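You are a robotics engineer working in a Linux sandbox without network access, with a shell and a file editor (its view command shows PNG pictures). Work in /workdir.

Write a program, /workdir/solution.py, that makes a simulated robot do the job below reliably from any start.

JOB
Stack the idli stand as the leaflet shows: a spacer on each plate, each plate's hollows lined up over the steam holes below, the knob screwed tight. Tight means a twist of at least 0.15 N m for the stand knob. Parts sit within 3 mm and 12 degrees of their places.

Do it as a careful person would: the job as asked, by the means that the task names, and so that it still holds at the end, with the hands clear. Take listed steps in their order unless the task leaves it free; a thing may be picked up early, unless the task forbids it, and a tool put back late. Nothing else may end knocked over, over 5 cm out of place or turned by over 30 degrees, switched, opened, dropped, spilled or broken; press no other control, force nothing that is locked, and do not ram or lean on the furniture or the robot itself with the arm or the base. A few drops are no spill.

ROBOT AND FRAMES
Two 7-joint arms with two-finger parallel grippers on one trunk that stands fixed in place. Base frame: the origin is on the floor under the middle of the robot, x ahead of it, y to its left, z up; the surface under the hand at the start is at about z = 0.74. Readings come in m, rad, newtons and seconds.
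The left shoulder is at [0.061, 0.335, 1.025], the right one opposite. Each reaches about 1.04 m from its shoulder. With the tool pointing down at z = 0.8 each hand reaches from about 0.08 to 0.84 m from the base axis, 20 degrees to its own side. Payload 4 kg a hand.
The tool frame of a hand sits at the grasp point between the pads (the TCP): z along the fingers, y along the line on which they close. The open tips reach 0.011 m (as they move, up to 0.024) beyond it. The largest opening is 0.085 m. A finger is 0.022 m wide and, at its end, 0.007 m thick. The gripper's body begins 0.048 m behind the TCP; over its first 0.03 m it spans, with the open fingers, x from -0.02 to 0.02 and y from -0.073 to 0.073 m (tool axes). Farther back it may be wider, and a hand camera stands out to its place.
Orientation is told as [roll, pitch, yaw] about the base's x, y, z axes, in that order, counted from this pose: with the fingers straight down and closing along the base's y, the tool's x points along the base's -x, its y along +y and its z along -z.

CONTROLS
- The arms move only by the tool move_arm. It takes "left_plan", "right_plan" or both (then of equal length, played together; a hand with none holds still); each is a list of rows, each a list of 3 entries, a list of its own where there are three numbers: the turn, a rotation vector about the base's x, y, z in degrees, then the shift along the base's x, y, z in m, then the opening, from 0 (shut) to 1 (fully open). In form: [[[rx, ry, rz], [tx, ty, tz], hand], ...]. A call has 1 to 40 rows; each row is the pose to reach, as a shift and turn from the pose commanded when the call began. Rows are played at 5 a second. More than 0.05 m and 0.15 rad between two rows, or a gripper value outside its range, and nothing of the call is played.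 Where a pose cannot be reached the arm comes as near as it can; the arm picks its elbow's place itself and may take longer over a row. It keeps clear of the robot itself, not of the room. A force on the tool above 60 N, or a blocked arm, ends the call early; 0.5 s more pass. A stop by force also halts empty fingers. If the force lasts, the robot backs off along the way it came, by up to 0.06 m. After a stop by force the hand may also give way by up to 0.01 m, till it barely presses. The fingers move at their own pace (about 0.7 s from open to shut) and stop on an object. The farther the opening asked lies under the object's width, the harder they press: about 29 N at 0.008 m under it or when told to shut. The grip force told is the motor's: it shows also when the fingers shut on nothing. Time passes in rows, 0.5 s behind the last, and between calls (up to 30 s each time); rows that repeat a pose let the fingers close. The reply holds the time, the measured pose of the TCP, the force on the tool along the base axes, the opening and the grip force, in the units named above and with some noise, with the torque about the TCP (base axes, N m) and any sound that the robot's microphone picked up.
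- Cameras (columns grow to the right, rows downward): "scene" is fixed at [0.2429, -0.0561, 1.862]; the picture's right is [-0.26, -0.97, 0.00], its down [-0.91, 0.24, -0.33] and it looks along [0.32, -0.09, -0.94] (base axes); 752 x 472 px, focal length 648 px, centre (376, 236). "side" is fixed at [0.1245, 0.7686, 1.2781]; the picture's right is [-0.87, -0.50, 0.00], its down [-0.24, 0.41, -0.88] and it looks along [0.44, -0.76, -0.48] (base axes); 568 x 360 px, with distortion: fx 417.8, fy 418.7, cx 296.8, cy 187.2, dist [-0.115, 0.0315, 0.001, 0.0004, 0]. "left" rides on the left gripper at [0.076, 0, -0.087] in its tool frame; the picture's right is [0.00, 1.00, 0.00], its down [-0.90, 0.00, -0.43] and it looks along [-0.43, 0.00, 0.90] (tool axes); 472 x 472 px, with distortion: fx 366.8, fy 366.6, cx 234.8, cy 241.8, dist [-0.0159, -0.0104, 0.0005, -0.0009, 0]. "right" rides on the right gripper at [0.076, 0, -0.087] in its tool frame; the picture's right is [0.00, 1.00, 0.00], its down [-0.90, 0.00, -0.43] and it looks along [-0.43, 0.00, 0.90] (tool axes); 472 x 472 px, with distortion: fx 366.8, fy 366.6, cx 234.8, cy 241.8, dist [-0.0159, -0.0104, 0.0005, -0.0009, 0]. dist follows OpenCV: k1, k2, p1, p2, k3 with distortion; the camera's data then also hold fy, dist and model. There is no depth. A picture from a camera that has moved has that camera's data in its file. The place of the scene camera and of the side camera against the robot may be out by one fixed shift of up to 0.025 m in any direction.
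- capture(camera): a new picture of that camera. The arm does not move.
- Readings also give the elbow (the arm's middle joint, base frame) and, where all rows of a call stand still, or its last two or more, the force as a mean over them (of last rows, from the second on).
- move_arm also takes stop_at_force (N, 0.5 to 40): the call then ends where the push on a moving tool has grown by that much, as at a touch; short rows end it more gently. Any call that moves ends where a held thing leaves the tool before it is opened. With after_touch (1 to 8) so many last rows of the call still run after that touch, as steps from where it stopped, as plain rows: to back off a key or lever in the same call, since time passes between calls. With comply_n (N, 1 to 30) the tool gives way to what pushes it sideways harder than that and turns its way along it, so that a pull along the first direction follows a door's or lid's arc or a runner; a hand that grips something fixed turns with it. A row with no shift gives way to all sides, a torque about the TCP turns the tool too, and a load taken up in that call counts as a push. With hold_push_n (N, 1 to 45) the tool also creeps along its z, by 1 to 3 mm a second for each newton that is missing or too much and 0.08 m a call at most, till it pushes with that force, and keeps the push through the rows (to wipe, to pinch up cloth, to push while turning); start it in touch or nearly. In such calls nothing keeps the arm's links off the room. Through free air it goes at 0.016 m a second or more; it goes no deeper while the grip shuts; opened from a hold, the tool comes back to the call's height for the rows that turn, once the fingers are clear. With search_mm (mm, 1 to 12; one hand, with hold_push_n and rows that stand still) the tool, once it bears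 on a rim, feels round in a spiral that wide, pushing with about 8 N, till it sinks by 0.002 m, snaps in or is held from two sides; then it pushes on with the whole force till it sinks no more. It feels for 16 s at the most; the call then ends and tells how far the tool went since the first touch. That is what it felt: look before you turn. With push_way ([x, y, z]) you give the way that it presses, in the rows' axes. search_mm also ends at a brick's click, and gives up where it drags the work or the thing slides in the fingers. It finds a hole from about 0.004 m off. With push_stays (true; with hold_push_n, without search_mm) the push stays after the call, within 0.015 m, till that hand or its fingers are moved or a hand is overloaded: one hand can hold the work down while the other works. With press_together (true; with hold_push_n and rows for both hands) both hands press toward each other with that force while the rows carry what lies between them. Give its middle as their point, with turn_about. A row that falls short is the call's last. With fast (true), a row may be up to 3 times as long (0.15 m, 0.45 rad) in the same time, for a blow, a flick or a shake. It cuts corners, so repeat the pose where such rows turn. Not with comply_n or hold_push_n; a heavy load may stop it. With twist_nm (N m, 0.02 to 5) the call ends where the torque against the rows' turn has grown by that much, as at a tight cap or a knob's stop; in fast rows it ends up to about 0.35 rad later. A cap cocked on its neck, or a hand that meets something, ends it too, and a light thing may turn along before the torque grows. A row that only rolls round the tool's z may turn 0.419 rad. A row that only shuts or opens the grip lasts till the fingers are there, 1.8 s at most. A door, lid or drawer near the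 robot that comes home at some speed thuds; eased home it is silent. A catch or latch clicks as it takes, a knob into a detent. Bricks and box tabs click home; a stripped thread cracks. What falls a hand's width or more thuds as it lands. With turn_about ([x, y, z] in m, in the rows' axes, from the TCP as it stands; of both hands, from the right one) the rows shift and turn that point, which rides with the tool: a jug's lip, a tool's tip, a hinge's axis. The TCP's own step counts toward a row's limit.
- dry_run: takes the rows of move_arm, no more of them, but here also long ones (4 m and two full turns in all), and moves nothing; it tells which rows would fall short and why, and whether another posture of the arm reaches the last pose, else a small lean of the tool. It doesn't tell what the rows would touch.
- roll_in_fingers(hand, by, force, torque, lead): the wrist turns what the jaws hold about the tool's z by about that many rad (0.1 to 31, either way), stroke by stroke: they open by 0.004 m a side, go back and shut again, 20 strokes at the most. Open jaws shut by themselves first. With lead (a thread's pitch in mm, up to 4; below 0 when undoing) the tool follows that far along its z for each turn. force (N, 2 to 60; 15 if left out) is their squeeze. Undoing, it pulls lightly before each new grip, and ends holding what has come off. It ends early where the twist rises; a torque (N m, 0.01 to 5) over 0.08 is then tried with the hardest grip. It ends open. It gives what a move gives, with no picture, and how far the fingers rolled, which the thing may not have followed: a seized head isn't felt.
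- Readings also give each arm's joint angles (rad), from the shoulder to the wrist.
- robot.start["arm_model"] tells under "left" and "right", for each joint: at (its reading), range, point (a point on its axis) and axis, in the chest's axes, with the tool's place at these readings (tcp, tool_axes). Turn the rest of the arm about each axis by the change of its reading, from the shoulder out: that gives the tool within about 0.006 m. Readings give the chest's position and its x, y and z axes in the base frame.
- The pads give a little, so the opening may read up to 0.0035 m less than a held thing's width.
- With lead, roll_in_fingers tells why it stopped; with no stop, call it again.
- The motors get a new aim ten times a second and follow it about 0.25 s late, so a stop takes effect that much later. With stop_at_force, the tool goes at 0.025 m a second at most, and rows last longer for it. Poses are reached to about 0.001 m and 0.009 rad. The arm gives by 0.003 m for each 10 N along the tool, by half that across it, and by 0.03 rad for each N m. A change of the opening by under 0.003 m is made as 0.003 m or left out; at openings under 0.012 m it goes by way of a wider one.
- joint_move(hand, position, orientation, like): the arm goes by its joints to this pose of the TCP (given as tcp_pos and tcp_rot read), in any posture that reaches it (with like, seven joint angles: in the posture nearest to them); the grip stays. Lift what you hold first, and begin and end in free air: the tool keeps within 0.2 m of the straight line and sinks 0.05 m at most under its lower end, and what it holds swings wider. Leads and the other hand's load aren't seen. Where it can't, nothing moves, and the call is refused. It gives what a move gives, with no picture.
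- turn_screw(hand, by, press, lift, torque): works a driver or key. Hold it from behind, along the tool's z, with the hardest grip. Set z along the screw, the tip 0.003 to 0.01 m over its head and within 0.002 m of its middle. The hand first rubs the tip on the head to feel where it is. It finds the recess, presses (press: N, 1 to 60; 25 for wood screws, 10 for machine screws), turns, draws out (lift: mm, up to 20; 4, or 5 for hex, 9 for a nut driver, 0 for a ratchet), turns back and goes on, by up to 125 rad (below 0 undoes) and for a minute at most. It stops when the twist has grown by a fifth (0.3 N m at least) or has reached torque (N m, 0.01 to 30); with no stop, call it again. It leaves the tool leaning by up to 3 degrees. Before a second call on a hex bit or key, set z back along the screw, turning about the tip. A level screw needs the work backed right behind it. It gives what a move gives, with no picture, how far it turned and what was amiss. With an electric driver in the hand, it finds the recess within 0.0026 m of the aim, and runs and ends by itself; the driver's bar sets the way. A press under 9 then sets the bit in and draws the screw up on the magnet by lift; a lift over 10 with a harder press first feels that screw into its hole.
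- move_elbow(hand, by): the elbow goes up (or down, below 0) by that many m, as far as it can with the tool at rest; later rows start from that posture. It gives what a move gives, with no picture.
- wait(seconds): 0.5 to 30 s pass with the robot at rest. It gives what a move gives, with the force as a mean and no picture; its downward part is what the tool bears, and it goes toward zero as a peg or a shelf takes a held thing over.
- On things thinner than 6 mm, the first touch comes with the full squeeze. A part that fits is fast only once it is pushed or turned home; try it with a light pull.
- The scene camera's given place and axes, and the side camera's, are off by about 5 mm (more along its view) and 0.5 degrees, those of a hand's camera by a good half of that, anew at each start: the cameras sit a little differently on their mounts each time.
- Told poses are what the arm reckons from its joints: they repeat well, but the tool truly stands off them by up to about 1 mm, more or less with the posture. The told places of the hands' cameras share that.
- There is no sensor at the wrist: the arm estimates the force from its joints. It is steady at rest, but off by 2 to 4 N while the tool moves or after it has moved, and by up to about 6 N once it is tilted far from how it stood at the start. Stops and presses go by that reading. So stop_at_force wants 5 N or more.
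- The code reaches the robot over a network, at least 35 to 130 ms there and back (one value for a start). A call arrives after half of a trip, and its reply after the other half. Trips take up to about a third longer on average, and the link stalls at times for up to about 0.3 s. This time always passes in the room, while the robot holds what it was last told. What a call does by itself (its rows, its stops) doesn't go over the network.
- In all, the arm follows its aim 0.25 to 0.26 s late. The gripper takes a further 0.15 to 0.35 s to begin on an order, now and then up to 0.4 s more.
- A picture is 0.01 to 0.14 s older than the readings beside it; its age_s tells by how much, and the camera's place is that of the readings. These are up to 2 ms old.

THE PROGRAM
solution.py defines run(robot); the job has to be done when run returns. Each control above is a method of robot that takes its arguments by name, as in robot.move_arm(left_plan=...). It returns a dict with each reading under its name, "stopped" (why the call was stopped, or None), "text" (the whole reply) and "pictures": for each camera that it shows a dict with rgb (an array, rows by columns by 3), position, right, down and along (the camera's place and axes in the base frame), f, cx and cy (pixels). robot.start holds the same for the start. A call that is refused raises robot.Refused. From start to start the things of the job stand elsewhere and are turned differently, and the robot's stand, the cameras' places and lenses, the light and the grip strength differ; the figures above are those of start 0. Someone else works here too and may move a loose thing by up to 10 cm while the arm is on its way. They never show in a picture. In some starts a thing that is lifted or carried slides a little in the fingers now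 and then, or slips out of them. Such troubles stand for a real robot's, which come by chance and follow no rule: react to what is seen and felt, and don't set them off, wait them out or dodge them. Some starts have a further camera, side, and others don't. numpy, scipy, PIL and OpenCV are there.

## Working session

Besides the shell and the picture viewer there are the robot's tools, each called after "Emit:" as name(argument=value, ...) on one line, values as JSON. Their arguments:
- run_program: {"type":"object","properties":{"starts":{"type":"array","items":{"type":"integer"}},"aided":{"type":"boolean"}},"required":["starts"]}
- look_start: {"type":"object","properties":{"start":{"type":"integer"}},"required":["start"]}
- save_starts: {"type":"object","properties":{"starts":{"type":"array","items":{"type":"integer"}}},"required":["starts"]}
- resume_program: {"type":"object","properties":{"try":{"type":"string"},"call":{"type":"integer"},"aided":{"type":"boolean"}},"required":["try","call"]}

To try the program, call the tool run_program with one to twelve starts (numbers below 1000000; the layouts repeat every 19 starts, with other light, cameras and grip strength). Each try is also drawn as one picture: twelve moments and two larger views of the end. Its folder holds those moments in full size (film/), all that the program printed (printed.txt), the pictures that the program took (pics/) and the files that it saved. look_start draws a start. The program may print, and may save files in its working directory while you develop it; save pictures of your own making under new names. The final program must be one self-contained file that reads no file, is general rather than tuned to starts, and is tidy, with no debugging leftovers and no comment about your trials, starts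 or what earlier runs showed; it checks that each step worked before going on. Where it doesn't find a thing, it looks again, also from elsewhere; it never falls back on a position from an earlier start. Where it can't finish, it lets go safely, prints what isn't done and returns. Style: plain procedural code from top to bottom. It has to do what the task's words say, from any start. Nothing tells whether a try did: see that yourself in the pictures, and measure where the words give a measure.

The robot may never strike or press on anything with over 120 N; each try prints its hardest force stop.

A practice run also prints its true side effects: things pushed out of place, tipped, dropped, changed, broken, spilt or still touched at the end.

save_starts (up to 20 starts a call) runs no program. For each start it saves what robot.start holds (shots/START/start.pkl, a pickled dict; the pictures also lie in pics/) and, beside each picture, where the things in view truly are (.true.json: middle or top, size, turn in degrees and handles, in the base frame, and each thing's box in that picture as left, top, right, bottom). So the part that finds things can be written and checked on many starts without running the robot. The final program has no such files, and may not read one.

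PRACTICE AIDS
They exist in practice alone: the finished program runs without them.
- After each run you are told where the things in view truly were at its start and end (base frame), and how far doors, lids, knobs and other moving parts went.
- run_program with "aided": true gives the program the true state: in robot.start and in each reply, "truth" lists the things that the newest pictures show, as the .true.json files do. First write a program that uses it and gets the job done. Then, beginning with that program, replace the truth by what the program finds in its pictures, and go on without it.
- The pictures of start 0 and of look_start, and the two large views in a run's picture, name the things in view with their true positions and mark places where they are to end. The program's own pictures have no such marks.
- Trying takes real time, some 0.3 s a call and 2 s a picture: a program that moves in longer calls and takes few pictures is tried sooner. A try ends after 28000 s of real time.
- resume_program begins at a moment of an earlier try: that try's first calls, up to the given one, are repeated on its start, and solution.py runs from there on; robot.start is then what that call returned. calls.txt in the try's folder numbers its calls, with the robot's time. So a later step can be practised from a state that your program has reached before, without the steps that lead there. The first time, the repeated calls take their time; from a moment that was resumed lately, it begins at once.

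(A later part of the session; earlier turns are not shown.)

Emit:
run_program(starts=[0,7,8,10,12,16], aided=true)

```text
start 0: the program ran to its end; ended at 688 s after 391 calls; force stops 0; side effects: none; picture: runs/016_start0/film.png
truly, at the start (base frame, m): idli stand base middle [0.679, -0.045, 0.824], turned 95.0 degrees; idli plate middle [0.71, 0.148, 0.754], turned 94.0 degrees; plate spacer middle [0.539, -0.175, 0.748], turned 108.0 degrees; idli plate middle [0.7, -0.25, 0.754], turned 65.0 degrees; plate spacer middle [0.575, 0.027, 0.748], turned -140.0 degrees; idli plate middle [0.684, 0.379, 0.754], turned 5.0 degrees; plate spacer middle [0.532, -0.283, 0.748], turned 133.0 degrees; idli plate middle [0.596, -0.445, 0.754], turned 119.0 degrees; plate spacer middle [0.456, -0.057, 0.748], turned -15.0 degrees; stand knob middle [0.509, 0.081, 0.755], turned -61.0 degrees
truly, at the end (base frame, m): idli stand base middle [0.678, -0.044, 0.824], turned 95.0 degrees; idli plate middle [0.679, -0.044, 0.77], turned 96.0 degrees; plate spacer middle [0.679, -0.044, 0.792], turned 77.0 degrees; idli plate middle [0.679, -0.044, 0.802], turned 51.0 degrees; plate spacer middle [0.579, 0.03, 0.748], turned -122.0 degrees; idli plate middle [0.679, -0.043, 0.834], turned 6.0 degrees; plate spacer middle [0.679, -0.043, 0.856], turned 102.0 degrees; idli plate middle [0.679, -0.043, 0.866], turned 141.0 degrees; plate spacer middle [0.679, -0.044, 0.824], turned 42.0 degrees; stand knob middle [0.509, 0.081, 0.755], turned -61.0 degrees
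2], 77.0, 0), ('plate', [0.679, -0.044, 0.802], 51.0, 0), ('spacer', [0.603, -0.023, 0.956], -140.0, 0), ('plate', [0.679, -0.043, 0.834], 6.0, 0), ('spacer', [0.679, -0.043, 0.856], 102.0, 0), ('plate', [0.679, -0.043, 0.866], 141.0, 0), ('spacer', [0.679, -0.044, 0.824], 42.0, 0), ('knob', [0.509, 0.081, 0.755], -61.0, 0)]
[534] stock (0.6789-0.0434j) [('spacer', (0.576+0.03j)), ('knob', (0.509+0.084j))]
[534] table (-0.6849999999999997, 0.6300000000000014) 0.8400000000000006 []
[546] plan spacer 1.6 ('right', array([  0.5756,   0.0299,   0.7434, -15.    ,  37.    ]), array([  0.6789,  -0.0434,   0.8834, -15.    ,  37.    ]))
[558] see spacer ((-2.4+0.8j), 0.0)
[560] see spacer ((-2.6+0.6j), 0.0)
[565] picked spacer -0.0006 0.0182 28.6 ((2+0j), 4.4, 'tilt', 0, 'yaw', 235)
Setback: the stand is no longer where it was.
[569] TRUTH [('base', [0.678, -0.044, 0.824], 95.0, 0), ('plate', [0.679, -0.044, 0.77], 96.0, 0), ('spacer', [0.679, -0.044, 0.792], 77.0, 0), ('plate', [0.679, -0.044, 0.802], 51.0, 0), ('spacer', [0.603, -0.023, 0.947], -135.0, 1), ('plate', [0.679, -0.043, 0.834], 6.0, 0), ('spacer', [0.679, -0.043, 0.856], 102.0, 0), ('plate', [0.679, -0.043, 0.866], 141.0, 0), ('spacer', [0.679, -0.044, 0.824], 42.0, 0), ('knob', [0.509, 0.081, 0.755], -61.0, 0)]
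[574] move fell short right [  0.574   0.029   0.739 -15.     37.   ] [-0.0003  0.0006  0.0191] ['stopped in row 6 (right hand): the held thing left the tool; the commanded pose is now the measured one']
[620] stock (0.6792-0.0436j) [('spacer', (0.577+0.031j)), ('knob', (0.509+0.084j))]
[620] table (-0.6899999999999997, 0.6300000000000014) 0.8400000000000006 []
[632] plan spacer 1.69 ('right', array([  0.5774,   0.031 ,   0.7434, -15.    ,  37.    ]), array([  0.6792,  -0.0436,   0.8834, -15.    ,  37.    ]))
[644] see spacer ((-2.3+1.1j), 0.0)
[646] see spacer ((-3.5+0.8j), 0.0)
[651] picked spacer 0.0001 0.0172 28.9 ((3.2+0j), 4.3, 'tilt', 0, 'yaw', 253)
Setback: the stand is no longer where it was.
[655] TRUTH [('base', [0.678, -0.044, 0.824], 95.0, 0), ('plate', [0.679, -0.044, 0.77], 96.0, 0), ('spacer', [0.679, -0.044, 0.792], 77.0, 0), ('plate', [0.679, -0.044, 0.802], 51.0, 0), ('spacer', [0.604, -0.023, 0.955], -122.0, 0), ('plate', [0.679, -0.043, 0.834], 6.0, 0), ('spacer', [0.679, -0.043, 0.856], 102.0, 0), ('plate', [0.679, -0.043, 0.866], 141.0, 0), ('spacer', [0.679, -0.044, 0.824], 42.0, 0), ('knob', [0.509, 0.081, 0.755], -61.0, 0)]
Not done: spacer, knob, tightening the knob

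start 7: the program ran to its end; ended at 782 s after 430 calls; force stops 0; side effects: none; picture: runs/016_start7/film.png
truly, at the start (base frame, m): idli stand base middle [0.578, 0.058, 0.824], turned 95.0 degrees; idli plate middle [0.599, 0.254, 0.754], turned 94.0 degrees; plate spacer middle [0.349, 0.013, 0.748], turned 68.0 degrees; idli plate middle [0.569, -0.165, 0.754], turned 74.0 degrees; plate spacer middle [0.343, 0.06, 0.748], turned 173.0 degrees; idli plate middle [0.463, 0.46, 0.754], turned 129.0 degrees; plate spacer middle [0.447, 0.175, 0.748], turned -53.0 degrees; idli plate middle [0.441, -0.442, 0.754], turned -4.0 degrees; plate spacer middle [0.422, -0.169, 0.748], turned 141.0 degrees; stand knob middle [0.476, 0.078, 0.755], turned 90.0 degrees; idli stand leaflet middle [0.867, -0.022, 0.873], turned -87.0 degrees
truly, at the end (base frame, m): idli stand base middle [0.579, 0.059, 0.824], turned 11.0 degrees; idli plate middle [0.579, 0.058, 0.77], turned 8.0 degrees; plate spacer middle [0.578, 0.058, 0.888], turned 10.0 degrees; idli plate middle [0.579, 0.058, 0.802], turned -38.0 degrees; plate spacer middle [0.579, 0.059, 0.856], turned 56.0 degrees; idli plate middle [0.578, 0.059, 0.834], turned 6.0 degrees; plate spacer middle [0.578, 0.058, 0.792], turned -110.0 degrees; idli plate middle [0.578, 0.058, 0.866], turned -133.0 degrees; plate spacer middle [0.579, 0.058, 0.824], turned 23.0 degrees; stand knob middle [0.579, 0.059, 0.911], turned -78.0 degrees; idli stand leaflet middle [0.867, -0.022, 0.873], turned -87.0 degrees
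69 ('right', array([   0.432 ,   -0.0452,    0.7491, -240.    ,   25.    ]), array([   0.5794,    0.0594,    0.9121, -270.    ,   25.    ]))
[527] see knob ((0.8-0.1j), 0.0)
[529] see knob ((0.4-0.2j), 0.0)
[534] picked knob 0.0001 0.0316 40.3 ((0.5+0.3j), 6.2, 'tilt', 0, 'yaw', 330)
[538] stand (0.5794+0.0583j) 44.1 8 (0.4+0.3j)
[538] carried ((0.5+0.3j), 5.4, 'tilt', 1, 'yaw', 330)
[545] peck 0j 3.6 ((-0+0.1j), 5.5, 'tilt', 0, 'yaw', 330)
[551] strokes ('left', array([  0.5794,   0.0582,   0.9121, 255.    ,   0.    ]), 270) 1.0153086831208316
[553] stand (0.5791+0.0585j) 44.2 10 (0.1+0.5j)
[694] knob 1890 ([0.579, 0.059, 0.912], -29.0) ([0.579, 0.059], 48.0) rel 283.0 [45.0, 0.0, 44.0, -94.0]
[710] step 1905 [-3.8, 3.2, 18.2] 0.14 0.905 (-41.7, 8)
[712] step 1920 [-4.8, 2.6, 15.4] 0.04 0.905 False
[713] step 1935 [-3.7, 2.2, 16.0] 0.04 0.9049 False
[715] step 1950 [-5.8, 1.6, 14.9] 0.14 0.9048 False
[716] step 1965 [-6.6, 2.7, 15.1] 0.16 0.9048 (-41.8, 7)
[718] step 1980 [-5.8, 3.3, 15.4] 0.13 0.9047 (-41.6, 7)
[719] step 1995 [-1.8, 2.1, 15.1] 0.08 0.9046 (-41.6, 7)
[721] step 2010 [-2.2, 2.4, 14.6] 0.18 0.9046 (-41.6, 9)
[722] step 2025 [-2.3, 1.5, 13.6] 0.17 0.9044 (-41.5, 9)
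[724] step 2040 [-2.9, 2.0, 13.9] 0.14 0.9044 (-41.6, 7)
[725] step 2055 [-2.4, 3.2, 14.5] 0.15 0.9043 (-41.5, 8)
[727] step 2070 [-3.2, 3.5, 14.9] 0.11 0.9043 (-41.6, 8)
[728] step 2085 [-0.8, 3.7, 14.0] 0.07 0.9042 False
[730] step 2100 [-1.2, 2.1, 14.2] 0.0 0.904 False
[731] step 2115 [-2.1, 2.4, 14.7] 0.07 0.9039 False
[732] step 2130 [-2.0, 1.6, 14.4] 0.01 0.9039 False
[734] step 2145 [-0.7, 3.0, 13.7] 0.11 0.9038 False
[735] step 2160 [-2.5, 1.6, 14.2] -0.12 0.9037 False
[738] knob 2160 ([0.579, 0.059, 0.911], 62.0) ([0.579, 0.059], 49.0) rel 13.0 [46.0, 1.0, 45.0, -93.0]
[755] step 2175 [-4.0, 4.5, 17.8] 0.06 0.9043 False
[756] step 2190 [-1.9, 1.3, 16.1] 0.05 0.9042 False
[758] step 2205 [-3.5, 3.7, 16.5] 0.09 0.9041 False
[759] step 2220 [-1.3, 1.7, 15.0] 0.03 0.904 False
[760] step 2235 [-2.2, 3.1, 15.6] 0.2 0.904 (-41.4, 7)
[762] step 2250 [-3.0, 2.4, 15.6] 0.34 0.9038 (-40.9, 7)
[763] step 2265 [-1.3, 1.4, 16.0] 0.45 0.9034 (-38.4, 11)
[765] step 2280 [0.5, 0.6, 13.4] 0.29 0.9029 (-28.6, 7)
[767] step 2295 [-0.8, 0.3, 11.7] 0.34 0.9027 (-16.0, 8)
[768] step 2310 [0.1, 1.4, 10.9] 0.5 0.9022 (-3.8, 5)
[775] knob 2310 ([0.579, 0.059, 0.911], -78.0) ([0.579, 0.059], 11.0) rel 271.0 [8.0, -38.0, 6.0, -133.0]
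Done: the stand is stacked and the knob tightened with 0.37 N m.

start 8: the program ran to its end; ended at 769 s after 411 calls; force stops 0; side effects: none; picture: runs/016_start8/film.png
truly, at the start (base frame, m): idli stand base middle [0.51, 0.0, 0.824], turned 90.0 degrees; idli plate middle [0.568, 0.242, 0.754], turned 98.0 degrees; plate spacer middle [0.329, 0.072, 0.748], turned 5.0 degrees; idli plate middle [0.55, -0.2, 0.754], turned 65.0 degrees; plate spacer middle [0.358, -0.064, 0.748], turned -16.0 degrees; idli plate middle [0.397, 0.355, 0.754], turned 123.0 degrees; plate spacer middle [0.334, 0.124, 0.748], turned 143.0 degrees; idli plate middle [0.41, -0.36, 0.754], turned 103.0 degrees; plate spacer middle [0.621, -0.014, 0.748], turned 81.0 degrees; stand knob middle [0.352, -0.194, 0.755], turned -37.0 degrees; idli stand leaflet middle [0.809, 0.094, 0.873], turned -85.0 degrees
truly, at the end (base frame, m): idli stand base middle [0.511, 0.005, 0.824], turned -102.0 degrees; idli plate middle [0.511, 0.004, 0.802], turned -85.0 degrees; plate spacer middle [0.511, 0.004, 0.856], turned 143.0 degrees; idli plate middle [0.511, 0.004, 0.77], turned -129.0 degrees; plate spacer middle [0.511, 0.004, 0.792], turned 140.0 degrees; idli plate middle [0.511, 0.004, 0.834], turned -40.0 degrees; plate spacer middle [0.511, 0.005, 0.888], turned -53.0 degrees; idli plate middle [0.511, 0.004, 0.866], turned -88.0 degrees; plate spacer middle [0.51, 0.004, 0.824], turned -113.0 degrees; stand knob middle [0.511, 0.005, 0.911], turned 81.0 degrees; idli stand leaflet middle [0.809, 0.094, 0.873], turned -85.0 degrees
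.1] 0.05 0.9057 False
[663] step 1920 [-3.5, 1.1, 15.5] 0.03 0.9056 False
[664] step 1935 [-1.9, 1.1, 15.4] 0.12 0.9056 False
[666] step 1950 [-2.0, 1.6, 13.7] 0.29 0.9054 (-24.2, 7)
[668] step 1965 [-0.3, -0.2, 13.1] 0.02 0.9055 (-24.1, 9)
[669] step 1980 [-1.0, -1.5, 13.8] 0.18 0.9052 False
[671] step 1995 [0.5, -2.0, 12.5] 0.09 0.9052 (-24.3, 8)
[672] step 2010 [-1.3, -2.9, 12.5] 0.21 0.9052 (-24.2, 8)
[674] step 2025 [-4.2, -1.4, 13.8] 0.1 0.9051 (-24.2, 8)
[675] step 2040 [-2.3, -2.0, 13.1] 0.19 0.9047 (-24.2, 8)
[677] step 2055 [-3.7, -3.7, 13.6] 0.12 0.9046 (-24.1, 9)
[679] step 2070 [-6.1, -0.8, 13.0] 0.26 0.9049 (-24.2, 7)
[680] step 2085 [-5.5, 0.0, 14.4] 0.21 0.9048 (-24.3, 7)
[682] step 2100 [-6.8, 1.8, 14.4] 0.09 0.9044 (-24.1, 8)
[684] step 2115 [-6.2, 2.6, 14.8] 0.09 0.9045 False
[685] step 2130 [-5.7, 3.2, 13.4] 0.12 0.9043 False
[686] step 2145 [-3.7, 4.4, 12.8] 0.06 0.9044 False
[688] step 2160 [-5.8, 3.6, 13.9] -0.06 0.9042 False
[693] knob 2160 ([0.514, 0.0, 0.912], -38.0) ([0.514, 0.0], 25.0) rel 297.0 [-3.0, 42.0, 87.0, 40.0]
[709] step 2175 [0.1, -0.8, 15.3] 0.07 0.9059 False
[710] step 2190 [1.2, -1.2, 15.6] 0.1 0.9059 False
[712] step 2205 [0.5, 0.0, 14.9] 0.09 0.9058 False
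[713] step 2220 [1.3, -0.9, 15.4] 0.11 0.9057 False
[714] step 2235 [0.1, -0.8, 13.3] 0.14 0.9056 (-21.5, 8)
[716] step 2250 [0.1, -0.2, 15.1] 0.05 0.9054 False
[717] step 2265 [0.0, -1.6, 13.9] 0.29 0.9053 (-21.3, 7)
[719] step 2280 [-1.4, 0.3, 13.4] 0.22 0.904 (-21.1, 8)
[721] step 2295 [-1.0, -0.2, 12.3] 0.37 0.9025 (-19.2, 7)
[722] step 2310 [0.3, 0.2, 7.7] 0.31 0.9015 (-18.1, 9)
[724] step 2325 [-0.9, -0.7, 9.0] 0.15 0.9011 (-6.9, 7)
[726] step 2340 [-0.9, 0.2, 7.6] 0.07 0.9003 (4.6, 7)
[727] step 2355 [-0.1, 0.0, 8.4] 0.17 0.8998 (16.5, 12)
[729] step 2370 [-2.0, 0.8, 6.9] 0.05 0.8993 (24.7, 7)
[731] step 2385 [-0.9, 0.5, 6.5] 0.29 0.899 (36.5, 10)
[732] step 2400 [0.6, -0.5, 6.5] 0.18 0.8987 (-40.2, 9)
[734] step 2415 [0.2, 0.5, 5.0] 0.15 0.8985 (-26.9, 8)
[736] step 2430 [-0.4, 0.1, 6.7] 0.36 0.8982 (-13.5, 8)
[739] knob 2430 ([0.51, 0.004, 0.911], 110.0) ([0.51, 0.004], -73.0) rel 183.0 [-100.0, -57.0, -12.0, -59.0]
[755] step 2445 [-1.3, 0.0, 12.1] 0.26 0.9035 (-10.5, 9)
[757] step 2460 [-0.1, 0.7, 12.8] 0.32 0.9032 (1.6, 9)
[758] step 2475 [-1.5, 0.4, 10.7] 0.25 0.903 (14.9, 8)
[765] knob 2475 ([0.511, 0.005, 0.911], 81.0) ([0.511, 0.005], -102.0) rel 183.0 [-129.0, -85.0, -40.0, -88.0]
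Done: the stand is stacked and the knob tightened with 0.27 N m.

start 10: the program ran to its end; ended at 877 s after 480 calls; force stops 0; side effects: none; picture: runs/016_start10/film.png
truly, at the start (base frame, m): idli stand base middle [0.472, -0.012, 0.824], turned 18.0 degrees; idli plate middle [0.577, 0.232, 0.754], turned 103.0 degrees; plate spacer middle [0.585, -0.05, 0.748], turned 146.0 degrees; idli plate middle [0.605, -0.235, 0.754], turned -93.0 degrees; plate spacer middle [0.337, -0.227, 0.748], turned -11.0 degrees; idli plate middle [0.398, 0.325, 0.754], turned 119.0 degrees; plate spacer middle [0.364, -0.019, 0.748], turned 95.0 degrees; idli plate middle [0.514, -0.503, 0.754], turned 179.0 degrees; plate spacer middle [0.321, -0.047, 0.748], turned -167.0 degrees; stand knob middle [0.429, -0.149, 0.755], turned -17.0 degrees; idli stand leaflet middle [0.833, -0.048, 0.873], turned -91.0 degrees
truly, at the end (base frame, m): idli stand base middle [0.474, -0.01, 0.824], turned -18.0 degrees; idli plate middle [0.474, -0.011, 0.802], turned 36.0 degrees; plate spacer middle [0.474, -0.01, 0.888], turned 109.0 degrees; idli plate middle [0.474, -0.01, 0.77], turned -99.0 degrees; plate spacer middle [0.474, -0.011, 0.856], turned -48.0 degrees; idli plate middle [0.474, -0.011, 0.834], turned 81.0 degrees; plate spacer middle [0.474, -0.011, 0.824], turned 56.0 degrees; idli plate middle [0.474, -0.011, 0.866], turned -144.0 degrees; plate spacer middle [0.474, -0.01, 0.792], turned 156.0 degrees; stand knob middle [0.474, -0.01, 0.911], turned -92.0 degrees
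 4.6, 'tilt', 0, 'yaw', 356)
[608] stand (0.473-0.0124j) 72.9 10 -0.4j
[608] carried ((0.1+0.7j), 4.5, 'tilt', 0, 'yaw', 356)
[614] peck 0j 13.8 ((0.4+0.5j), 4.5, 'tilt', 0, 'yaw', 356)
[618] seat True [0.0508 0.4513 0.0099]
[625] plan knob 0.61 ('right', array([   0.4299,   -0.149 ,    0.7493, -255.    ,   25.    ]), array([   0.4728,   -0.0122,    0.9123, -255.    ,   25.    ]))
[629] see knob ((-0-0.7j), 0.0)
[630] see knob ((-0.2-0.2j), 0.0)
[635] picked knob 0.0002 0.0316 30.8 ((0.6-0.2j), 6.6, 'tilt', 0, 'yaw', 238)
[639] stand (0.4728-0.0125j) 72.9 7 (-0.2-0.5j)
[639] carried ((0.2+0.4j), 5.8, 'tilt', 0, 'yaw', 238)
[646] peck 0j 4.5 ((0.1+0.1j), 6.1, 'tilt', 0, 'yaw', 239)
[652] strokes ('right', array([  0.4729,  -0.0127,   0.9123, -30.    ,   0.    ]), 270) 0.9523470675319581
[661] stand (0.4733-0.0122j) 72.9 12 (0.3-0.2j)
[800] knob 1890 ([0.473, -0.012, 0.912], -107.0) ([0.473, -0.012], -12.0) rel 265.0 [-93.0, 42.0, 87.0, -138.0]
[816] step 1905 [-2.9, -3.9, 17.5] 0.15 0.9059 False
[817] step 1920 [-2.1, -4.1, 17.3] 0.24 0.9058 (30.4, 9)
[818] step 1935 [-3.4, -3.0, 17.2] 0.01 0.9057 (30.4, 10)
[820] step 1950 [-3.6, -4.3, 17.7] -0.01 0.9057 False
[821] step 1965 [-2.5, -1.5, 15.8] 0.0 0.9056 False
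[823] step 1980 [-3.7, -2.5, 16.0] 0.02 0.9055 False
[824] step 1995 [-2.9, -3.1, 15.7] -0.02 0.9055 False
[826] step 2010 [-3.4, -2.3, 16.4] 0.03 0.9054 False
[827] step 2025 [-3.6, -2.1, 16.5] 0.17 0.9053 False
[828] step 2040 [-2.4, -3.6, 14.9] 0.1 0.9052 (30.5, 10)
[830] step 2055 [-2.8, -1.4, 14.2] 0.15 0.9052 (30.6, 10)
[831] step 2070 [-2.7, -0.3, 15.7] -0.05 0.9051 False
[833] step 2085 [-2.5, -0.3, 14.6] -0.05 0.905 False
[834] step 2100 [-0.8, -1.0, 15.0] 0.22 0.905 False
[835] step 2115 [-2.5, -1.5, 14.6] 0.06 0.9048 (30.5, 9)
[837] step 2130 [-3.6, -2.0, 15.2] 0.02 0.9048 False
[838] step 2145 [-2.6, -1.2, 16.2] 0.05 0.9047 False
[840] step 2160 [-1.1, -2.8, 14.2] -0.05 0.9046 False
[843] knob 2160 ([0.473, -0.012, 0.911], -17.0) ([0.473, -0.012], -12.0) rel 355.0 [-93.0, 42.0, 87.0, -138.0]
[858] step 2175 [-2.4, -5.7, 16.0] 0.1 0.905 False
[860] step 2190 [-3.1, -5.3, 15.0] 0.14 0.905 (31.4, 9)
[861] step 2205 [-2.5, -5.8, 16.7] 0.24 0.9047 (31.5, 9)
[863] step 2220 [-2.7, -5.1, 17.0] 0.13 0.9047 (31.9, 11)
[864] step 2235 [-1.6, -2.6, 15.4] 0.27 0.9048 (36.6, 11)
[870] knob 2235 ([0.474, -0.01, 0.911], -92.0) ([0.474, -0.01], -18.0) rel 286.0 [-99.0, 36.0, 81.0, -144.0]
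Done: the stand is stacked and the knob tightened with 0.21 N m.

start 12: the program ran to its end; ended at 633 s after 374 calls; force stops 0; side effects: none; picture: runs/016_start12/film.png
truly, at the start (base frame, m): idli stand base middle [0.716, -0.043, 0.824], turned -1.0 degrees; idli plate middle [0.68, 0.173, 0.754], turned 112.0 degrees; plate spacer middle [0.524, -0.233, 0.748], turned -177.0 degrees; idli plate middle [0.697, -0.254, 0.754], turned 76.0 degrees; plate spacer middle [0.428, -0.073, 0.748], turned -74.0 degrees; idli plate middle [0.529, 0.326, 0.754], turned 118.0 degrees; plate spacer middle [0.518, -0.058, 0.748], turned 136.0 degrees; idli plate middle [0.496, -0.407, 0.754], turned 92.0 degrees; plate spacer middle [0.515, -0.173, 0.748], turned 129.0 degrees; stand knob middle [0.43, -0.157, 0.755], turned -165.0 degrees
truly, at the end (base frame, m): idli stand base middle [0.718, -0.041, 0.824], turned -1.0 degrees; idli plate middle [0.719, -0.042, 0.802], turned 121.0 degrees; plate spacer middle [0.719, -0.041, 0.856], turned 123.0 degrees; idli plate middle [0.719, -0.041, 0.77], turned 75.0 degrees; plate spacer middle [0.719, -0.041, 0.888], turned -134.0 degrees; idli plate middle [0.719, -0.041, 0.866], turned 121.0 degrees; plate spacer middle [0.719, -0.041, 0.792], turned 107.0 degrees; idli plate middle [0.719, -0.041, 0.834], turned 76.0 degrees; plate spacer middle [0.719, -0.041, 0.824], turned 67.0 degrees; stand knob middle [0.718, -0.041, 0.919], turned 136.0 degrees
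 (0.8j, 4.7, 'tilt', 0, 'yaw', 166)
[484] stand (0.7189-0.04j) 30.8 6 (0.9+1j)
[484] carried ((-1.3-0.3j), 4.8, 'tilt', 0, 'yaw', 167)
[491] peck 0j 12.8 ((-0.6-0.5j), 3.9, 'tilt', 0, 'yaw', 166)
[495] seat True [-0.2301 -0.2803  0.6805]
[502] plan knob 1.01 ('right', array([   0.4306,   -0.1543,    0.7489, -240.    ,   25.    ]), array([   0.7189,   -0.04  ,    0.9119, -300.    ,   25.    ]))
[506] see knob ((0.2+0.1j), 0.0)
[508] see knob ((-0+0.4j), 0.0)
[513] picked knob 0.0 0.0317 34.1 ((0.3+1.4j), 7.5, 'tilt', 0, 'yaw', 75)
[518] stand (0.7187-0.0401j) 30.8 6 (0.7+0.9j)
[518] carried ((-0.6+0.1j), 6.1, 'tilt', 0, 'yaw', 75)
[525] peck 0j 4.4 ((-0.5+0.2j), 6.5, 'tilt', 0, 'yaw', 75)
[531] strokes None inf
Setback: the knob is out of reach.
[531] TRUTH [('base', [0.718, -0.041, 0.824], -1.0, 0), ('plate', [0.719, -0.042, 0.802], 121.0, 0), ('spacer', [0.719, -0.041, 0.856], 123.0, 0), ('plate', [0.719, -0.041, 0.77], 75.0, 0), ('spacer', [0.719, -0.041, 0.888], -134.0, 0), ('plate', [0.719, -0.041, 0.866], 121.0, 0), ('spacer', [0.719, -0.041, 0.792], 107.0, 0), ('plate', [0.719, -0.041, 0.834], 76.0, 0), ('spacer', [0.719, -0.041, 0.824], 67.0, 0), ('knob', [0.718, -0.041, 0.919], 136.0, 0)]
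[564] stock (0.7191-0.0409j) []
[564] table (-0.6849999999999997, 0.6300000000000014) 0.8350000000000006 []
[576] strokes None inf
Setback: the knob is out of reach.
[576] TRUTH [('base', [0.718, -0.041, 0.824], -1.0, 0), ('plate', [0.719, -0.042, 0.802], 121.0, 0), ('spacer', [0.719, -0.041, 0.856], 123.0, 0), ('plate', [0.719, -0.041, 0.77], 75.0, 0), ('spacer', [0.719, -0.041, 0.888], -134.0, 0), ('plate', [0.719, -0.041, 0.866], 121.0, 0), ('spacer', [0.719, -0.041, 0.792], 107.0, 0), ('plate', [0.719, -0.041, 0.834], 76.0, 0), ('spacer', [0.719, -0.041, 0.824], 67.0, 0), ('knob', [0.718, -0.041, 0.919], 136.0, 0)]
[610] stock (0.7194-0.0407j) []
[610] table (-0.6799999999999997, 0.6300000000000014) 0.8350000000000006 []
[619] strokes None inf
Setback: the knob is out of reach.
[619] TRUTH [('base', [0.718, -0.041, 0.824], -1.0, 0), ('plate', [0.719, -0.042, 0.802], 121.0, 0), ('spacer', [0.719, -0.041, 0.856], 123.0, 0), ('plate', [0.719, -0.041, 0.77], 75.0, 0), ('spacer', [0.719, -0.041, 0.888], -134.0, 0), ('plate', [0.719, -0.041, 0.866], 121.0, 0), ('spacer', [0.719, -0.041, 0.792], 107.0, 0), ('plate', [0.719, -0.041, 0.834], 76.0, 0), ('spacer', [0.719, -0.041, 0.824], 67.0, 0), ('knob', [0.718, -0.041, 0.919], 136.0, 0)]
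Not done: tightening the knob

start 16: the program ran to its end; ended at 773 s after 386 calls; force stops 0; side effects: none; picture: runs/016_start16/film.png
truly, at the start (base frame, m): idli stand base middle [0.445, 0.002, 0.824], turned 180.0 degrees; idli plate middle [0.561, 0.228, 0.754], turned 72.0 degrees; plate spacer middle [0.331, 0.159, 0.748], turned -68.0 degrees; idli plate middle [0.55, -0.2, 0.754], turned 65.0 degrees; plate spacer middle [0.305, -0.083, 0.748], turned -46.0 degrees; idli plate middle [0.397, 0.355, 0.754], turned 123.0 degrees; plate spacer middle [0.327, -0.036, 0.748], turned -142.0 degrees; idli plate middle [0.483, -0.388, 0.754], turned 70.0 degrees; plate spacer middle [0.361, -0.218, 0.748], turned -116.0 degrees; stand knob middle [0.361, 0.107, 0.755], turned -13.0 degrees; idli stand leaflet middle [0.827, 0.053, 0.873], turned -95.0 degrees
truly, at the end (base frame, m): idli stand base middle [0.445, 0.002, 0.824], turned 180.0 degrees; idli plate middle [0.561, 0.228, 0.754], turned 72.0 degrees; plate spacer middle [0.331, 0.159, 0.748], turned -68.0 degrees; idli plate middle [0.446, 0.001, 0.77], turned 95.0 degrees; plate spacer middle [0.446, 0.002, 0.792], turned -76.0 degrees; idli plate middle [0.397, 0.355, 0.754], turned 123.0 degrees; plate spacer middle [0.327, -0.036, 0.748], turned -142.0 degrees; idli plate middle [0.483, -0.388, 0.754], turned 70.0 degrees; plate spacer middle [0.36, -0.22, 0.748], turned -123.0 degrees; stand knob middle [0.361, 0.107, 0.755], turned -13.0 degrees
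carried ((0.2-0j), 5.1, 'tilt', 1, 'yaw', 73)
[568] peck 0j 13.2 ((1-0j), 5.3, 'tilt', 0, 'yaw', 73)
[574] seat True [ 0.2499  0.5893 15.8745]
Setback: the spacer did not come to rest at its height.
[574] TRUTH [('base', [0.446, 0.002, 0.824], 180.0, 0), ('plate', [0.561, 0.228, 0.754], 72.0, 0), ('spacer', [0.331, 0.159, 0.748], -68.0, 0), ('plate', [0.446, 0.001, 0.77], 95.0, 0), ('spacer', [0.446, 0.001, 0.792], -76.0, 0), ('plate', [0.397, 0.355, 0.754], 123.0, 0), ('spacer', [0.327, -0.036, 0.748], -142.0, 0), ('plate', [0.483, -0.388, 0.754], 70.0, 0), ('spacer', [0.445, 0.002, 0.808], -152.0, 0), ('knob', [0.361, 0.107, 0.755], -13.0, 0)]
[624] stock (0.4457+0.0021j) [('plate', (0.482-0.387j)), ('plate', (0.56+0.228j)), ('plate', (0.396+0.355j)), ('spacer', (0.36-0.218j)), ('spacer', (0.33+0.16j)), ('spacer', (0.327-0.035j)), ('knob', (0.36+0.107j))]
[652] stock (0.4447+0.0016j) [('plate', (0.482-0.387j)), ('plate', (0.56+0.228j)), ('plate', (0.396+0.355j)), ('spacer', (0.359-0.219j)), ('spacer', (0.33+0.16j)), ('spacer', (0.327-0.036j)), ('knob', (0.36+0.107j))]
[688] stock (0.4447+0.0016j) [('plate', (0.482-0.387j)), ('plate', (0.56+0.228j)), ('plate', (0.396+0.355j)), ('spacer', (0.359-0.219j)), ('spacer', (0.33+0.16j)), ('spacer', (0.327-0.036j)), ('knob', (0.36+0.107j))]
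[688] table (-0.6799999999999997, 0.6800000000000015) 0.7250000000000005 ['spacer']
[713] plan spacer 0.88 ('right', array([   0.3593,   -0.2189,    0.743 , -195.    ,   37.    ]), array([   0.4447,    0.0016,    0.787 , -225.    ,   37.    ]))
[719] see spacer ((-0-0.5j), 0.0)
[720] see spacer ((0.3-0.5j), 0.0)
[725] picked spacer -0.0001 0.0172 19.4 ((-0.1+0.3j), 5.3, 'tilt', 0, 'yaw', 72)
[730] stand (0.4451+0.0012j) 3.8 8 (-0.9-0.8j)
[730] carried ((-0+0.9j), 5.9, 'tilt', 0, 'yaw', 72)
[738] peck 0j 12.6 ((0.3-0.1j), 5.7, 'tilt', 0, 'yaw', 72)
[744] seat True [ 0.0591  0.4494 15.5621]
Setback: the spacer did not come to rest at its height.
[744] TRUTH [('base', [0.446, 0.002, 0.824], 180.0, 0), ('plate', [0.561, 0.228, 0.754], 72.0, 0), ('spacer', [0.331, 0.159, 0.748], -68.0, 0), ('plate', [0.446, 0.001, 0.77], 95.0, 0), ('spacer', [0.446, 0.002, 0.792], -76.0, 0), ('plate', [0.397, 0.355, 0.754], 123.0, 0), ('spacer', [0.327, -0.036, 0.748], -142.0, 0), ('plate', [0.483, -0.388, 0.754], 70.0, 0), ('spacer', [0.445, 0.002, 0.808], -153.0, 0), ('knob', [0.361, 0.107, 0.755], -13.0, 0)]
Not done: spacer, plate, spacer, plate, spacer, plate, spacer, knob, tightening the knob
```

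```bash
cd /workdir && for s in 0 16; do echo "=== $s"; grep -v "^\[[0-9]*\] step" runs/016_start$s/printed.txt | cut -c1-230; done
```

```text
=== 0
[50] stock (0.6738-0.0412j) [('plate', (0.592-0.442j)), ('plate', (0.695-0.246j)), ('plate', (0.686+0.381j)), ('plate', (0.713+0.15j)), ('spacer', (0.528-0.278j)), ('spacer', (0.535-0.169j)), ('spacer', (0.454-0.053j)), ('spacer',
[50] table (-0.6799999999999997, 0.6300000000000014) 0.8300000000000006 []
[77] calibrated left [-0.9429  2.2117 -1.4579] [ 0.2183 -0.3697  0.2444] [0.6837 0.38   0.0773 0.0007] [0.118  0.2158]
[105] calibrated right [-3.4991 -3.6656 -7.1172] [-0.2078  0.0313 -0.0482] [ 0.5961 -0.4445  0.5008 -0.    ] [0.0631 0.1844]
[113] stock (0.6787-0.045j) [('plate', (0.596-0.444j)), ('plate', (0.683+0.38j)), ('plate', (0.7-0.25j)), ('plate', (0.709+0.149j)), ('spacer', (0.532-0.283j)), ('spacer', (0.538-0.175j)), ('spacer', (0.456-0.057j)), ('spacer', (0
[124] plan plate 0.79 ('left', array([  0.7092,   0.1492,   0.7574, 285.    ,  37.    ]), array([  0.6787,  -0.045 ,   0.7734, 285.    ,  37.    ]))
[127] stand (0.678-0.0429j) 0.0 0 (-1+2.1j)
[131] see plate ((0.7+1.2j), 3.2)
[133] see plate ((0.4+0.7j), 3.3)
[138] picked plate 0.0002 0.0182 28.3 ((1.2+0.4j), -3.3, 'tilt', 0, 'yaw', 169)
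[141] move fell short left [  0.678  -0.043   0.95  285.     37.   ] [ 0.0324  0.1895 -0.0002] ['heard: thud', 'stopped in row 6 (left hand): the held thing left the tool; the commanded pose is now the measured one']
Setback: the left hand was stopped on its way.
[141] TRUTH [('base', [0.679, -0.045, 0.824], 95.0, 0), ('plate', [0.709, 0.15, 0.754], 95.0, 0), ('spacer', [0.539, -0.175, 0.748], 108.0, 0), ('plate', [0.7, -0.25, 0.754], 65.0, 0), ('spacer', [0.575, 0.027, 0.748], -140.0, 0),
[176] stock (0.6793-0.045j) [('plate', (0.596-0.444j)), ('plate', (0.683+0.38j)), ('plate', (0.7-0.25j)), ('plate', (0.708+0.151j)), ('spacer', (0.532-0.283j)), ('spacer', (0.539-0.175j)), ('spacer', (0.457-0.057j)), ('spacer', (0
[176] table (-0.6849999999999997, 0.6300000000000014) 0.8400000000000006 []
[187] plan plate 0.77 ('left', array([  0.7084,   0.1512,   0.7574, 285.    ,  37.    ]), array([  0.6793,  -0.045 ,   0.7734, 285.    ,  37.    ]))
[190] stand (0.6779-0.0429j) 0.0 0 (-1.1+2.1j)
[194] see plate ((0.2+1.4j), 4.9)
[196] see plate ((0.6+0.6j), 4.9)
[201] picked plate -0.0006 0.0175 28.6 ((0.6+0.4j), -3.8, 'tilt', 0, 'yaw', 170)
[205] watch (0.1-0j)
[205] carried ((1-0.7j), -3.4, 'tilt', 0, 'yaw', 170)
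[212] peck 0j 12.8 ((1+0j), -3.5, 'tilt', 1, 'yaw', 170)
[220] seat True [ 0.0611 -0.0785  0.3751]
[228] stand (0.6777-0.0424j) 5.5 12 (-0.3+2.6j)
[228] yaw off None
[230] plan spacer 0.79 ('right', array([   0.5387,   -0.1746,    0.7434, -255.    ,   37.    ]), array([   0.6777,   -0.0424,    0.7874, -285.    ,   37.    ]))
[234] see spacer ((-0.5-0.6j), 0.0)
[236] see spacer ((-0.7-0.9j), 0.0)
[241] picked spacer -0.0 0.0172 28.8 ((0.8+0.2j), 4.8, 'tilt', 0, 'yaw', 2)
[245] stand (0.6779-0.0446j) 5.6 12 (-0.1+0.4j)
[245] carried ((0.8+0.5j), 5.0, 'tilt', 0, 'yaw', 2)
[252] peck 0j 12.9 ((1-0.2j), 5.5, 'tilt', 0, 'yaw', 2)
[260] seat True [ 0.2558 -0.2134 -0.2678]
[267] plan plate 0.72 ('right', array([   0.6999,   -0.2498,    0.7574, -285.    ,   25.    ]), array([   0.6779,   -0.0446,    0.8054, -299.3536,   25.    ]))
[270] stand (0.6785-0.0441j) 5.6 11 (0.5-0.1j)
[273] see plate ((-0.4-0j), 64.9)
[275] see plate ((-0.2+0.1j), 64.9)
[280] picked plate 0.0004 0.0175 29.2 ((0.5-0.4j), -4.0, 'tilt', 0, 'yaw', 350)
[284] watch (-0+0j)
[284] carried ((0.8-0.4j), -4.1, 'tilt', 0, 'yaw', 350)
[291] peck 0j 12.6 ((0.9-0.3j), -3.8, 'tilt', 0, 'yaw', 350)
[298] seat True [-0.1086  0.2165  0.521 ]
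[305] stand (0.6787-0.0435j) 50.7 12 (0.7+0.5j)
[305] yaw off 0.10630031146112628
[307] plan spacer 0.8 ('left', array([  0.4569,  -0.0573,   0.7434, 225.    ,  25.    ]), array([  0.6787,  -0.0435,   0.8194, 285.    ,  25.    ]))
[312] see spacer ((1.1+0.3j), 0.0)
[314] see spacer ((0.9+0.1j), 0.0)
[319] picked spacer -0.0006 0.0182 29.0 ((0.3+0.6j), 4.3, 'tilt', 0, 'yaw', 119)
[324] stand (0.6787-0.0419j) 50.7 11 (0.7+2.1j)
[324] carried ((0.6-0j), 4.4, 'tilt', 0, 'yaw', 119)
[331] peck 0j 14.0 ((1.3+0.1j), 4.6, 'tilt', 0, 'yaw', 119)
[338] seat True [ 0.0448 -0.5161  0.0263]
[345] plan plate 1.18 ('left', array([  0.6835,   0.3802,   0.7574, 285.    ,  25.    ]), array([  0.6788,  -0.0424,   0.8374, 286.2817,  25.    ]))
[348] stand (0.6782-0.0417j) 50.7 11 (-0.8+2.3j)
[352] see plate ((0.2+1.2j), 4.4)
[353] see plate ((0.4+0.6j), 4.4)
[358] picked plate 0.0002 0.0175 28.5 ((1.3+0.3j), -2.6, 'tilt', 0, 'yaw', 80)
[364] watch (-0-0.1j)
[364] carried ((2.1+0.2j), -1.9, 'tilt', 0, 'yaw', 80)
[370] peck 0j 12.8 ((2-0.4j), -2.6, 'tilt', 0, 'yaw', 80)
[376] seat True [ 0.3135 -0.2474 -0.8765]
[382] stand (0.6784-0.0419j) 5.7 12 (0.4+2.1j)
[382] yaw off -0.0011218891468445236
[385] plan spacer 0.88 ('right', array([   0.5321,   -0.283 ,    0.7434, -270.    ,   15.    ]), array([   0.6784,   -0.0419,    0.8514, -300.    ,   15.    ]))
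[389] see spacer ((-0.1-0.6j), 0.0)
[390] see spacer ((-0.1-0.8j), 0.0)
[396] picked spacer -0.0003 0.0175 29.1 ((0.4-0.5j), 4.6, 'tilt', 0, 'yaw', 43)
[401] stand (0.6782-0.0435j) 5.7 9 (0.2+0.5j)
[401] carried ((0.5+0.1j), 4.5, 'tilt', 0, 'yaw', 44)
[407] peck 0j 13.2 ((0.6-0.1j), 4.9, 'tilt', 0, 'yaw', 43)
[412] seat True [-0.1396 -0.084  -0.3207]
[419] plan plate 1.11 ('right', array([   0.5963,   -0.4444,    0.7574, -315.    ,   15.    ]), array([   0.6784,   -0.0432,    0.8694, -293.0447,   15.    ]))
[421] stand (0.6785-0.0435j) 5.6 10 (0.5+0.5j)
[426] see plate ((-0.3+0.4j), 28.7)
[427] see plate ((-0.3+0.3j), 28.6)
[432] picked plate -0.0004 0.0172 28.4 ((-0.4-0.3j), -3.1, 'tilt', 0, 'yaw', 74)
[438] watch (-0.1+0.1j)
[438] carried ((0.2-0.2j), -2.9, 'tilt', 0, 'yaw', 74)
[445] peck 0j 13.0 ((-0.3+0.3j), -3.3, 'tilt', 0, 'yaw', 74)
[449] seat True [ 0.2242 -0.2914  0.0966]
[455] stand (0.6789-0.0435j) 50.4 11 (0.9+0.5j)
[455] yaw off -0.20270297223399325
[458] plan spacer 1.58 ('right', array([  0.5748,   0.0288,   0.7434, -15.    ,  37.    ]), array([  0.6789,  -0.0435,   0.8834, -15.    ,  37.    ]))
[470] see spacer ((-2.3+1.1j), 0.0)
[471] see spacer ((-2.7+0.4j), 0.0)
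[476] picked spacer -0.0004 0.0182 28.7 ((3.2+0.3j), 4.7, 'tilt', 0, 'yaw', 235)
Setback: the stand is no longer where it was.
[480] TRUTH [('base', [0.678, -0.044, 0.824], 95.0, 0), ('plate', [0.679, -0.044, 0.77], 96.0, 0), ('spacer', [0.679, -0.044, 0.792], 77.0, 0), ('plate', [0.679, -0.044, 0.802], 51.0, 0), ('spacer', [0.603, -0.023, 0.956], -140.0,
[534] stock (0.6789-0.0434j) [('spacer', (0.576+0.03j)), ('knob', (0.509+0.084j))]
[534] table (-0.6849999999999997, 0.6300000000000014) 0.8400000000000006 []
[546] plan spacer 1.6 ('right', array([  0.5756,   0.0299,   0.7434, -15.    ,  37.    ]), array([  0.6789,  -0.0434,   0.8834, -15.    ,  37.    ]))
[558] see spacer ((-2.4+0.8j), 0.0)
[560] see spacer ((-2.6+0.6j), 0.0)
[565] picked spacer -0.0006 0.0182 28.6 ((2+0j), 4.4, 'tilt', 0, 'yaw', 235)
Setback: the stand is no longer where it was.
[569] TRUTH [('base', [0.678, -0.044, 0.824], 95.0, 0), ('plate', [0.679, -0.044, 0.77], 96.0, 0), ('spacer', [0.679, -0.044, 0.792], 77.0, 0), ('plate', [0.679, -0.044, 0.802], 51.0, 0), ('spacer', [0.603, -0.023, 0.947], -135.0,
[574] move fell short right [  0.574   0.029   0.739 -15.     37.   ] [-0.0003  0.0006  0.0191] ['stopped in row 6 (right hand): the held thing left the tool; the commanded pose is now the measured one']
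[620] stock (0.6792-0.0436j) [('spacer', (0.577+0.031j)), ('knob', (0.509+0.084j))]
[620] table (-0.6899999999999997, 0.6300000000000014) 0.8400000000000006 []
[632] plan spacer 1.69 ('right', array([  0.5774,   0.031 ,   0.7434, -15.    ,  37.    ]), array([  0.6792,  -0.0436,   0.8834, -15.    ,  37.    ]))
[644] see spacer ((-2.3+1.1j), 0.0)
[646] see spacer ((-3.5+0.8j), 0.0)
[651] picked spacer 0.0001 0.0172 28.9 ((3.2+0j), 4.3, 'tilt', 0, 'yaw', 253)
Setback: the stand is no longer where it was.
[655] TRUTH [('base', [0.678, -0.044, 0.824], 95.0, 0), ('plate', [0.679, -0.044, 0.77], 96.0, 0), ('spacer', [0.679, -0.044, 0.792], 77.0, 0), ('plate', [0.679, -0.044, 0.802], 51.0, 0), ('spacer', [0.604, -0.023, 0.955], -122.0,
Not done: spacer, knob, tightening the knob
=== 16
[52] stock (0.4485+0.0015j) [('plate', (0.556+0.23j)), ('plate', (0.487-0.389j)), ('plate', (0.554-0.201j)), ('plate', (0.39+0.356j)), ('spacer', (0.364-0.218j)), ('spacer', (0.324+0.161j)), ('spacer', (0.33-0.036j)), ('spacer', (
[52] table (-0.6799999999999997, 0.6800000000000015) 0.7200000000000005 []
[77] calibrated left [2.8706 0.9023 2.7563] [0.0832 0.2213 0.1076] [0.5605 0.228  1.248  0.0004] [0.1105 0.2178]
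[102] calibrated right [4.9903 0.8331 1.9271] [ 0.0118 -0.1221  0.2403] [ 0.5495 -0.1995  1.1239 -0.0005] [0.1094 0.269 ]
[111] stock (0.4435+0.0021j) [('plate', (0.56+0.228j)), ('plate', (0.482-0.387j)), ('plate', (0.549-0.2j)), ('plate', (0.396+0.355j)), ('spacer', (0.36-0.216j)), ('spacer', (0.33+0.16j)), ('spacer', (0.326-0.034j)), ('spacer', (0.
[122] plan plate 0.81 ('right', array([   0.5493,   -0.2003,    0.757 , -240.    ,   37.    ]), array([   0.4435,    0.0021,    0.773 , -210.    ,   37.    ]))
[126] stand (0.4445+0.0028j) 0.0 0 (-0.5+0.8j)
[130] see plate ((-1.3-0.5j), 64.2)
[132] see plate ((-1.4-0.6j), 64.1)
[137] picked plate -0.0 0.018 19.7 ((-0.6-0.1j), -3.0, 'tilt', 0, 'yaw', 305)
[142] watch (0.1+0.1j)
[142] carried ((0.6-0.1j), -3.1, 'tilt', 0, 'yaw', 304)
[149] peck 0j 13.2 ((-0.8+0.2j), -2.7, 'tilt', 0, 'yaw', 305)
[158] seat True [ 0.1157 -0.6254  0.1807]
[164] stand (0.4447+0.0027j) 3.9 11 (-0.3+0.7j)
[164] yaw off None
[168] plan spacer 0.87 ('left', array([ 0.3044, -0.08  ,  0.743 , 45.    , 37.    ]), array([ 0.4447,  0.0027,  0.787 , 45.    , 37.    ]))
[178] see spacer ((-0.3+0.2j), 0.0)
[180] see spacer ((-0.4+0.3j), 0.0)
[185] picked spacer -0.0001 0.018 20.0 ((0.7-0.9j), 4.7, 'tilt', 0, 'yaw', 269)
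[189] stand (0.4441+0.0018j) 4.4 8 (-0.9-0.2j)
[189] carried ((0.4-0.6j), 5.3, 'tilt', 0, 'yaw', 269)
[197] peck 0j 12.7 ((0.3-0.2j), 4.8, 'tilt', 0, 'yaw', 269)
[200] move fell short left [ 0.444  0.002  0.794 45.    37.   ] [ 0.0004 -0.0001  0.0248] ['stopped in row 17 (left hand): the held thing left the tool; the commanded pose is now the measured one']
[205] seat True [ 0.475  -0.395  14.0933]
Setback: the spacer did not come to rest at its height.
[205] TRUTH [('base', [0.446, 0.002, 0.824], 180.0, 0), ('plate', [0.561, 0.228, 0.754], 72.0, 0), ('spacer', [0.331, 0.159, 0.748], -68.0, 0), ('plate', [0.446, 0.001, 0.77], 95.0, 0), ('spacer', [0.446, 0.001, 0.792], -76.0, 0),
[246] stock (0.4457+0.0023j) [('plate', (0.482-0.387j)), ('plate', (0.56+0.228j)), ('plate', (0.396+0.355j)), ('spacer', (0.36-0.216j)), ('spacer', (0.33+0.159j)), ('spacer', (0.327-0.034j)), ('knob', (0.36+0.107j))]
[278] stock (0.4451+0.0019j) [('plate', (0.482-0.387j)), ('plate', (0.56+0.228j)), ('plate', (0.396+0.355j)), ('spacer', (0.36-0.217j)), ('spacer', (0.33+0.16j)), ('spacer', (0.326-0.036j)), ('knob', (0.36+0.107j))]
[321] stock (0.4451+0.0019j) [('plate', (0.482-0.387j)), ('plate', (0.56+0.228j)), ('plate', (0.396+0.355j)), ('spacer', (0.36-0.217j)), ('spacer', (0.33+0.16j)), ('spacer', (0.326-0.036j)), ('knob', (0.36+0.107j))]
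[321] table (-0.6799999999999997, 0.6800000000000015) 0.7250000000000005 ['spacer']
[355] plan spacer 0.87 ('right', array([   0.3602,   -0.2173,    0.743 , -195.    ,   37.    ]), array([   0.4451,    0.0019,    0.787 , -225.    ,   37.    ]))
[360] see spacer ((-0.6-0.7j), 0.0)
[362] see spacer ((-0.7-0.8j), 0.0)
[367] picked spacer -0.0 0.0176 19.7 ((0.3+0.4j), 4.6, 'tilt', 1, 'yaw', 77)
[372] stand (0.4455+0.0012j) 3.8 8 (-0.5-0.8j)
[372] carried ((-0.5+0.3j), 4.7, 'tilt', 1, 'yaw', 77)
[380] peck 0j 13.3 ((-0.5-0.1j), 5.3, 'tilt', 1, 'yaw', 77)
[386] seat True [ 0.4598  0.683  15.5621]
Setback: the spacer did not come to rest at its height.
[386] TRUTH [('base', [0.446, 0.001, 0.824], 180.0, 0), ('plate', [0.561, 0.228, 0.754], 72.0, 0), ('spacer', [0.331, 0.159, 0.748], -68.0, 0), ('plate', [0.446, 0.001, 0.77], 95.0, 0), ('spacer', [0.446, 0.001, 0.792], -76.0, 0),
[436] stock (0.4459+0.0027j) [('plate', (0.482-0.387j)), ('plate', (0.56+0.228j)), ('plate', (0.396+0.355j)), ('spacer', (0.36-0.217j)), ('spacer', (0.33+0.16j)), ('spacer', (0.327-0.034j)), ('knob', (0.36+0.108j))]
[467] stock (0.445+0.0019j) [('plate', (0.482-0.387j)), ('plate', (0.56+0.228j)), ('plate', (0.396+0.355j)), ('spacer', (0.36-0.218j)), ('spacer', (0.33+0.16j)), ('spacer', (0.326-0.036j)), ('knob', (0.361+0.107j))]
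[509] stock (0.445+0.0019j) [('plate', (0.482-0.387j)), ('plate', (0.56+0.228j)), ('plate', (0.396+0.355j)), ('spacer', (0.36-0.218j)), ('spacer', (0.33+0.16j)), ('spacer', (0.326-0.036j)), ('knob', (0.361+0.107j))]
[509] table (-0.6799999999999997, 0.6800000000000015) 0.7250000000000005 ['spacer']
[543] plan spacer 0.88 ('right', array([   0.3599,   -0.218 ,    0.743 , -195.    ,   37.    ]), array([   0.445 ,    0.0019,    0.787 , -225.    ,   37.    ]))
[548] see spacer ((-0.6-0.5j), 0.0)
[550] see spacer ((-0.1-0.5j), 0.0)
[556] picked spacer 0.0003 0.0172 19.9 ((0.8+0.3j), 5.0, 'tilt', 0, 'yaw', 73)
[560] stand (0.4453+0.0013j) 3.8 8 (-0.7-0.7j)
[560] carried ((0.2-0j), 5.1, 'tilt', 1, 'yaw', 73)
[568] peck 0j 13.2 ((1-0j), 5.3, 'tilt', 0, 'yaw', 73)
[574] seat True [ 0.2499  0.5893 15.8745]
Setback: the spacer did not come to rest at its height.
[574] TRUTH [('base', [0.446, 0.002, 0.824], 180.0, 0), ('plate', [0.561, 0.228, 0.754], 72.0, 0), ('spacer', [0.331, 0.159, 0.748], -68.0, 0), ('plate', [0.446, 0.001, 0.77], 95.0, 0), ('spacer', [0.446, 0.001, 0.792], -76.0, 0),
[624] stock (0.4457+0.0021j) [('plate', (0.482-0.387j)), ('plate', (0.56+0.228j)), ('plate', (0.396+0.355j)), ('spacer', (0.36-0.218j)), ('spacer', (0.33+0.16j)), ('spacer', (0.327-0.035j)), ('knob', (0.36+0.107j))]
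[652] stock (0.4447+0.0016j) [('plate', (0.482-0.387j)), ('plate', (0.56+0.228j)), ('plate', (0.396+0.355j)), ('spacer', (0.359-0.219j)), ('spacer', (0.33+0.16j)), ('spacer', (0.327-0.036j)), ('knob', (0.36+0.107j))]
[688] stock (0.4447+0.0016j) [('plate', (0.482-0.387j)), ('plate', (0.56+0.228j)), ('plate', (0.396+0.355j)), ('spacer', (0.359-0.219j)), ('spacer', (0.33+0.16j)), ('spacer', (0.327-0.036j)), ('knob', (0.36+0.107j))]
[688] table (-0.6799999999999997, 0.6800000000000015) 0.7250000000000005 ['spacer']
[713] plan spacer 0.88 ('right', array([   0.3593,   -0.2189,    0.743 , -195.    ,   37.    ]), array([   0.4447,    0.0016,    0.787 , -225.    ,   37.    ]))
[719] see spacer ((-0-0.5j), 0.0)
[720] see spacer ((0.3-0.5j), 0.0)
[725] picked spacer -0.0001 0.0172 19.4 ((-0.1+0.3j), 5.3, 'tilt', 0, 'yaw', 72)
[730] stand (0.4451+0.0012j) 3.8 8 (-0.9-0.8j)
[730] carried ((-0+0.9j), 5.9, 'tilt', 0, 'yaw', 72)
[738] peck 0j 12.6 ((0.3-0.1j), 5.7, 'tilt', 0, 'yaw', 72)
[744] seat True [ 0.0591  0.4494 15.5621]
Setback: the spacer did not come to rest at its height.
[744] TRUTH [('base', [0.446, 0.002, 0.824], 180.0, 0), ('plate', [0.561, 0.228, 0.754], 72.0, 0), ('spacer', [0.331, 0.159, 0.748], -68.0, 0), ('plate', [0.446, 0.001, 0.77], 95.0, 0), ('spacer', [0.446, 0.002, 0.792], -76.0, 0),
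Not done: spacer, plate, spacer, plate, spacer, plate, spacer, knob, tightening the knob
```

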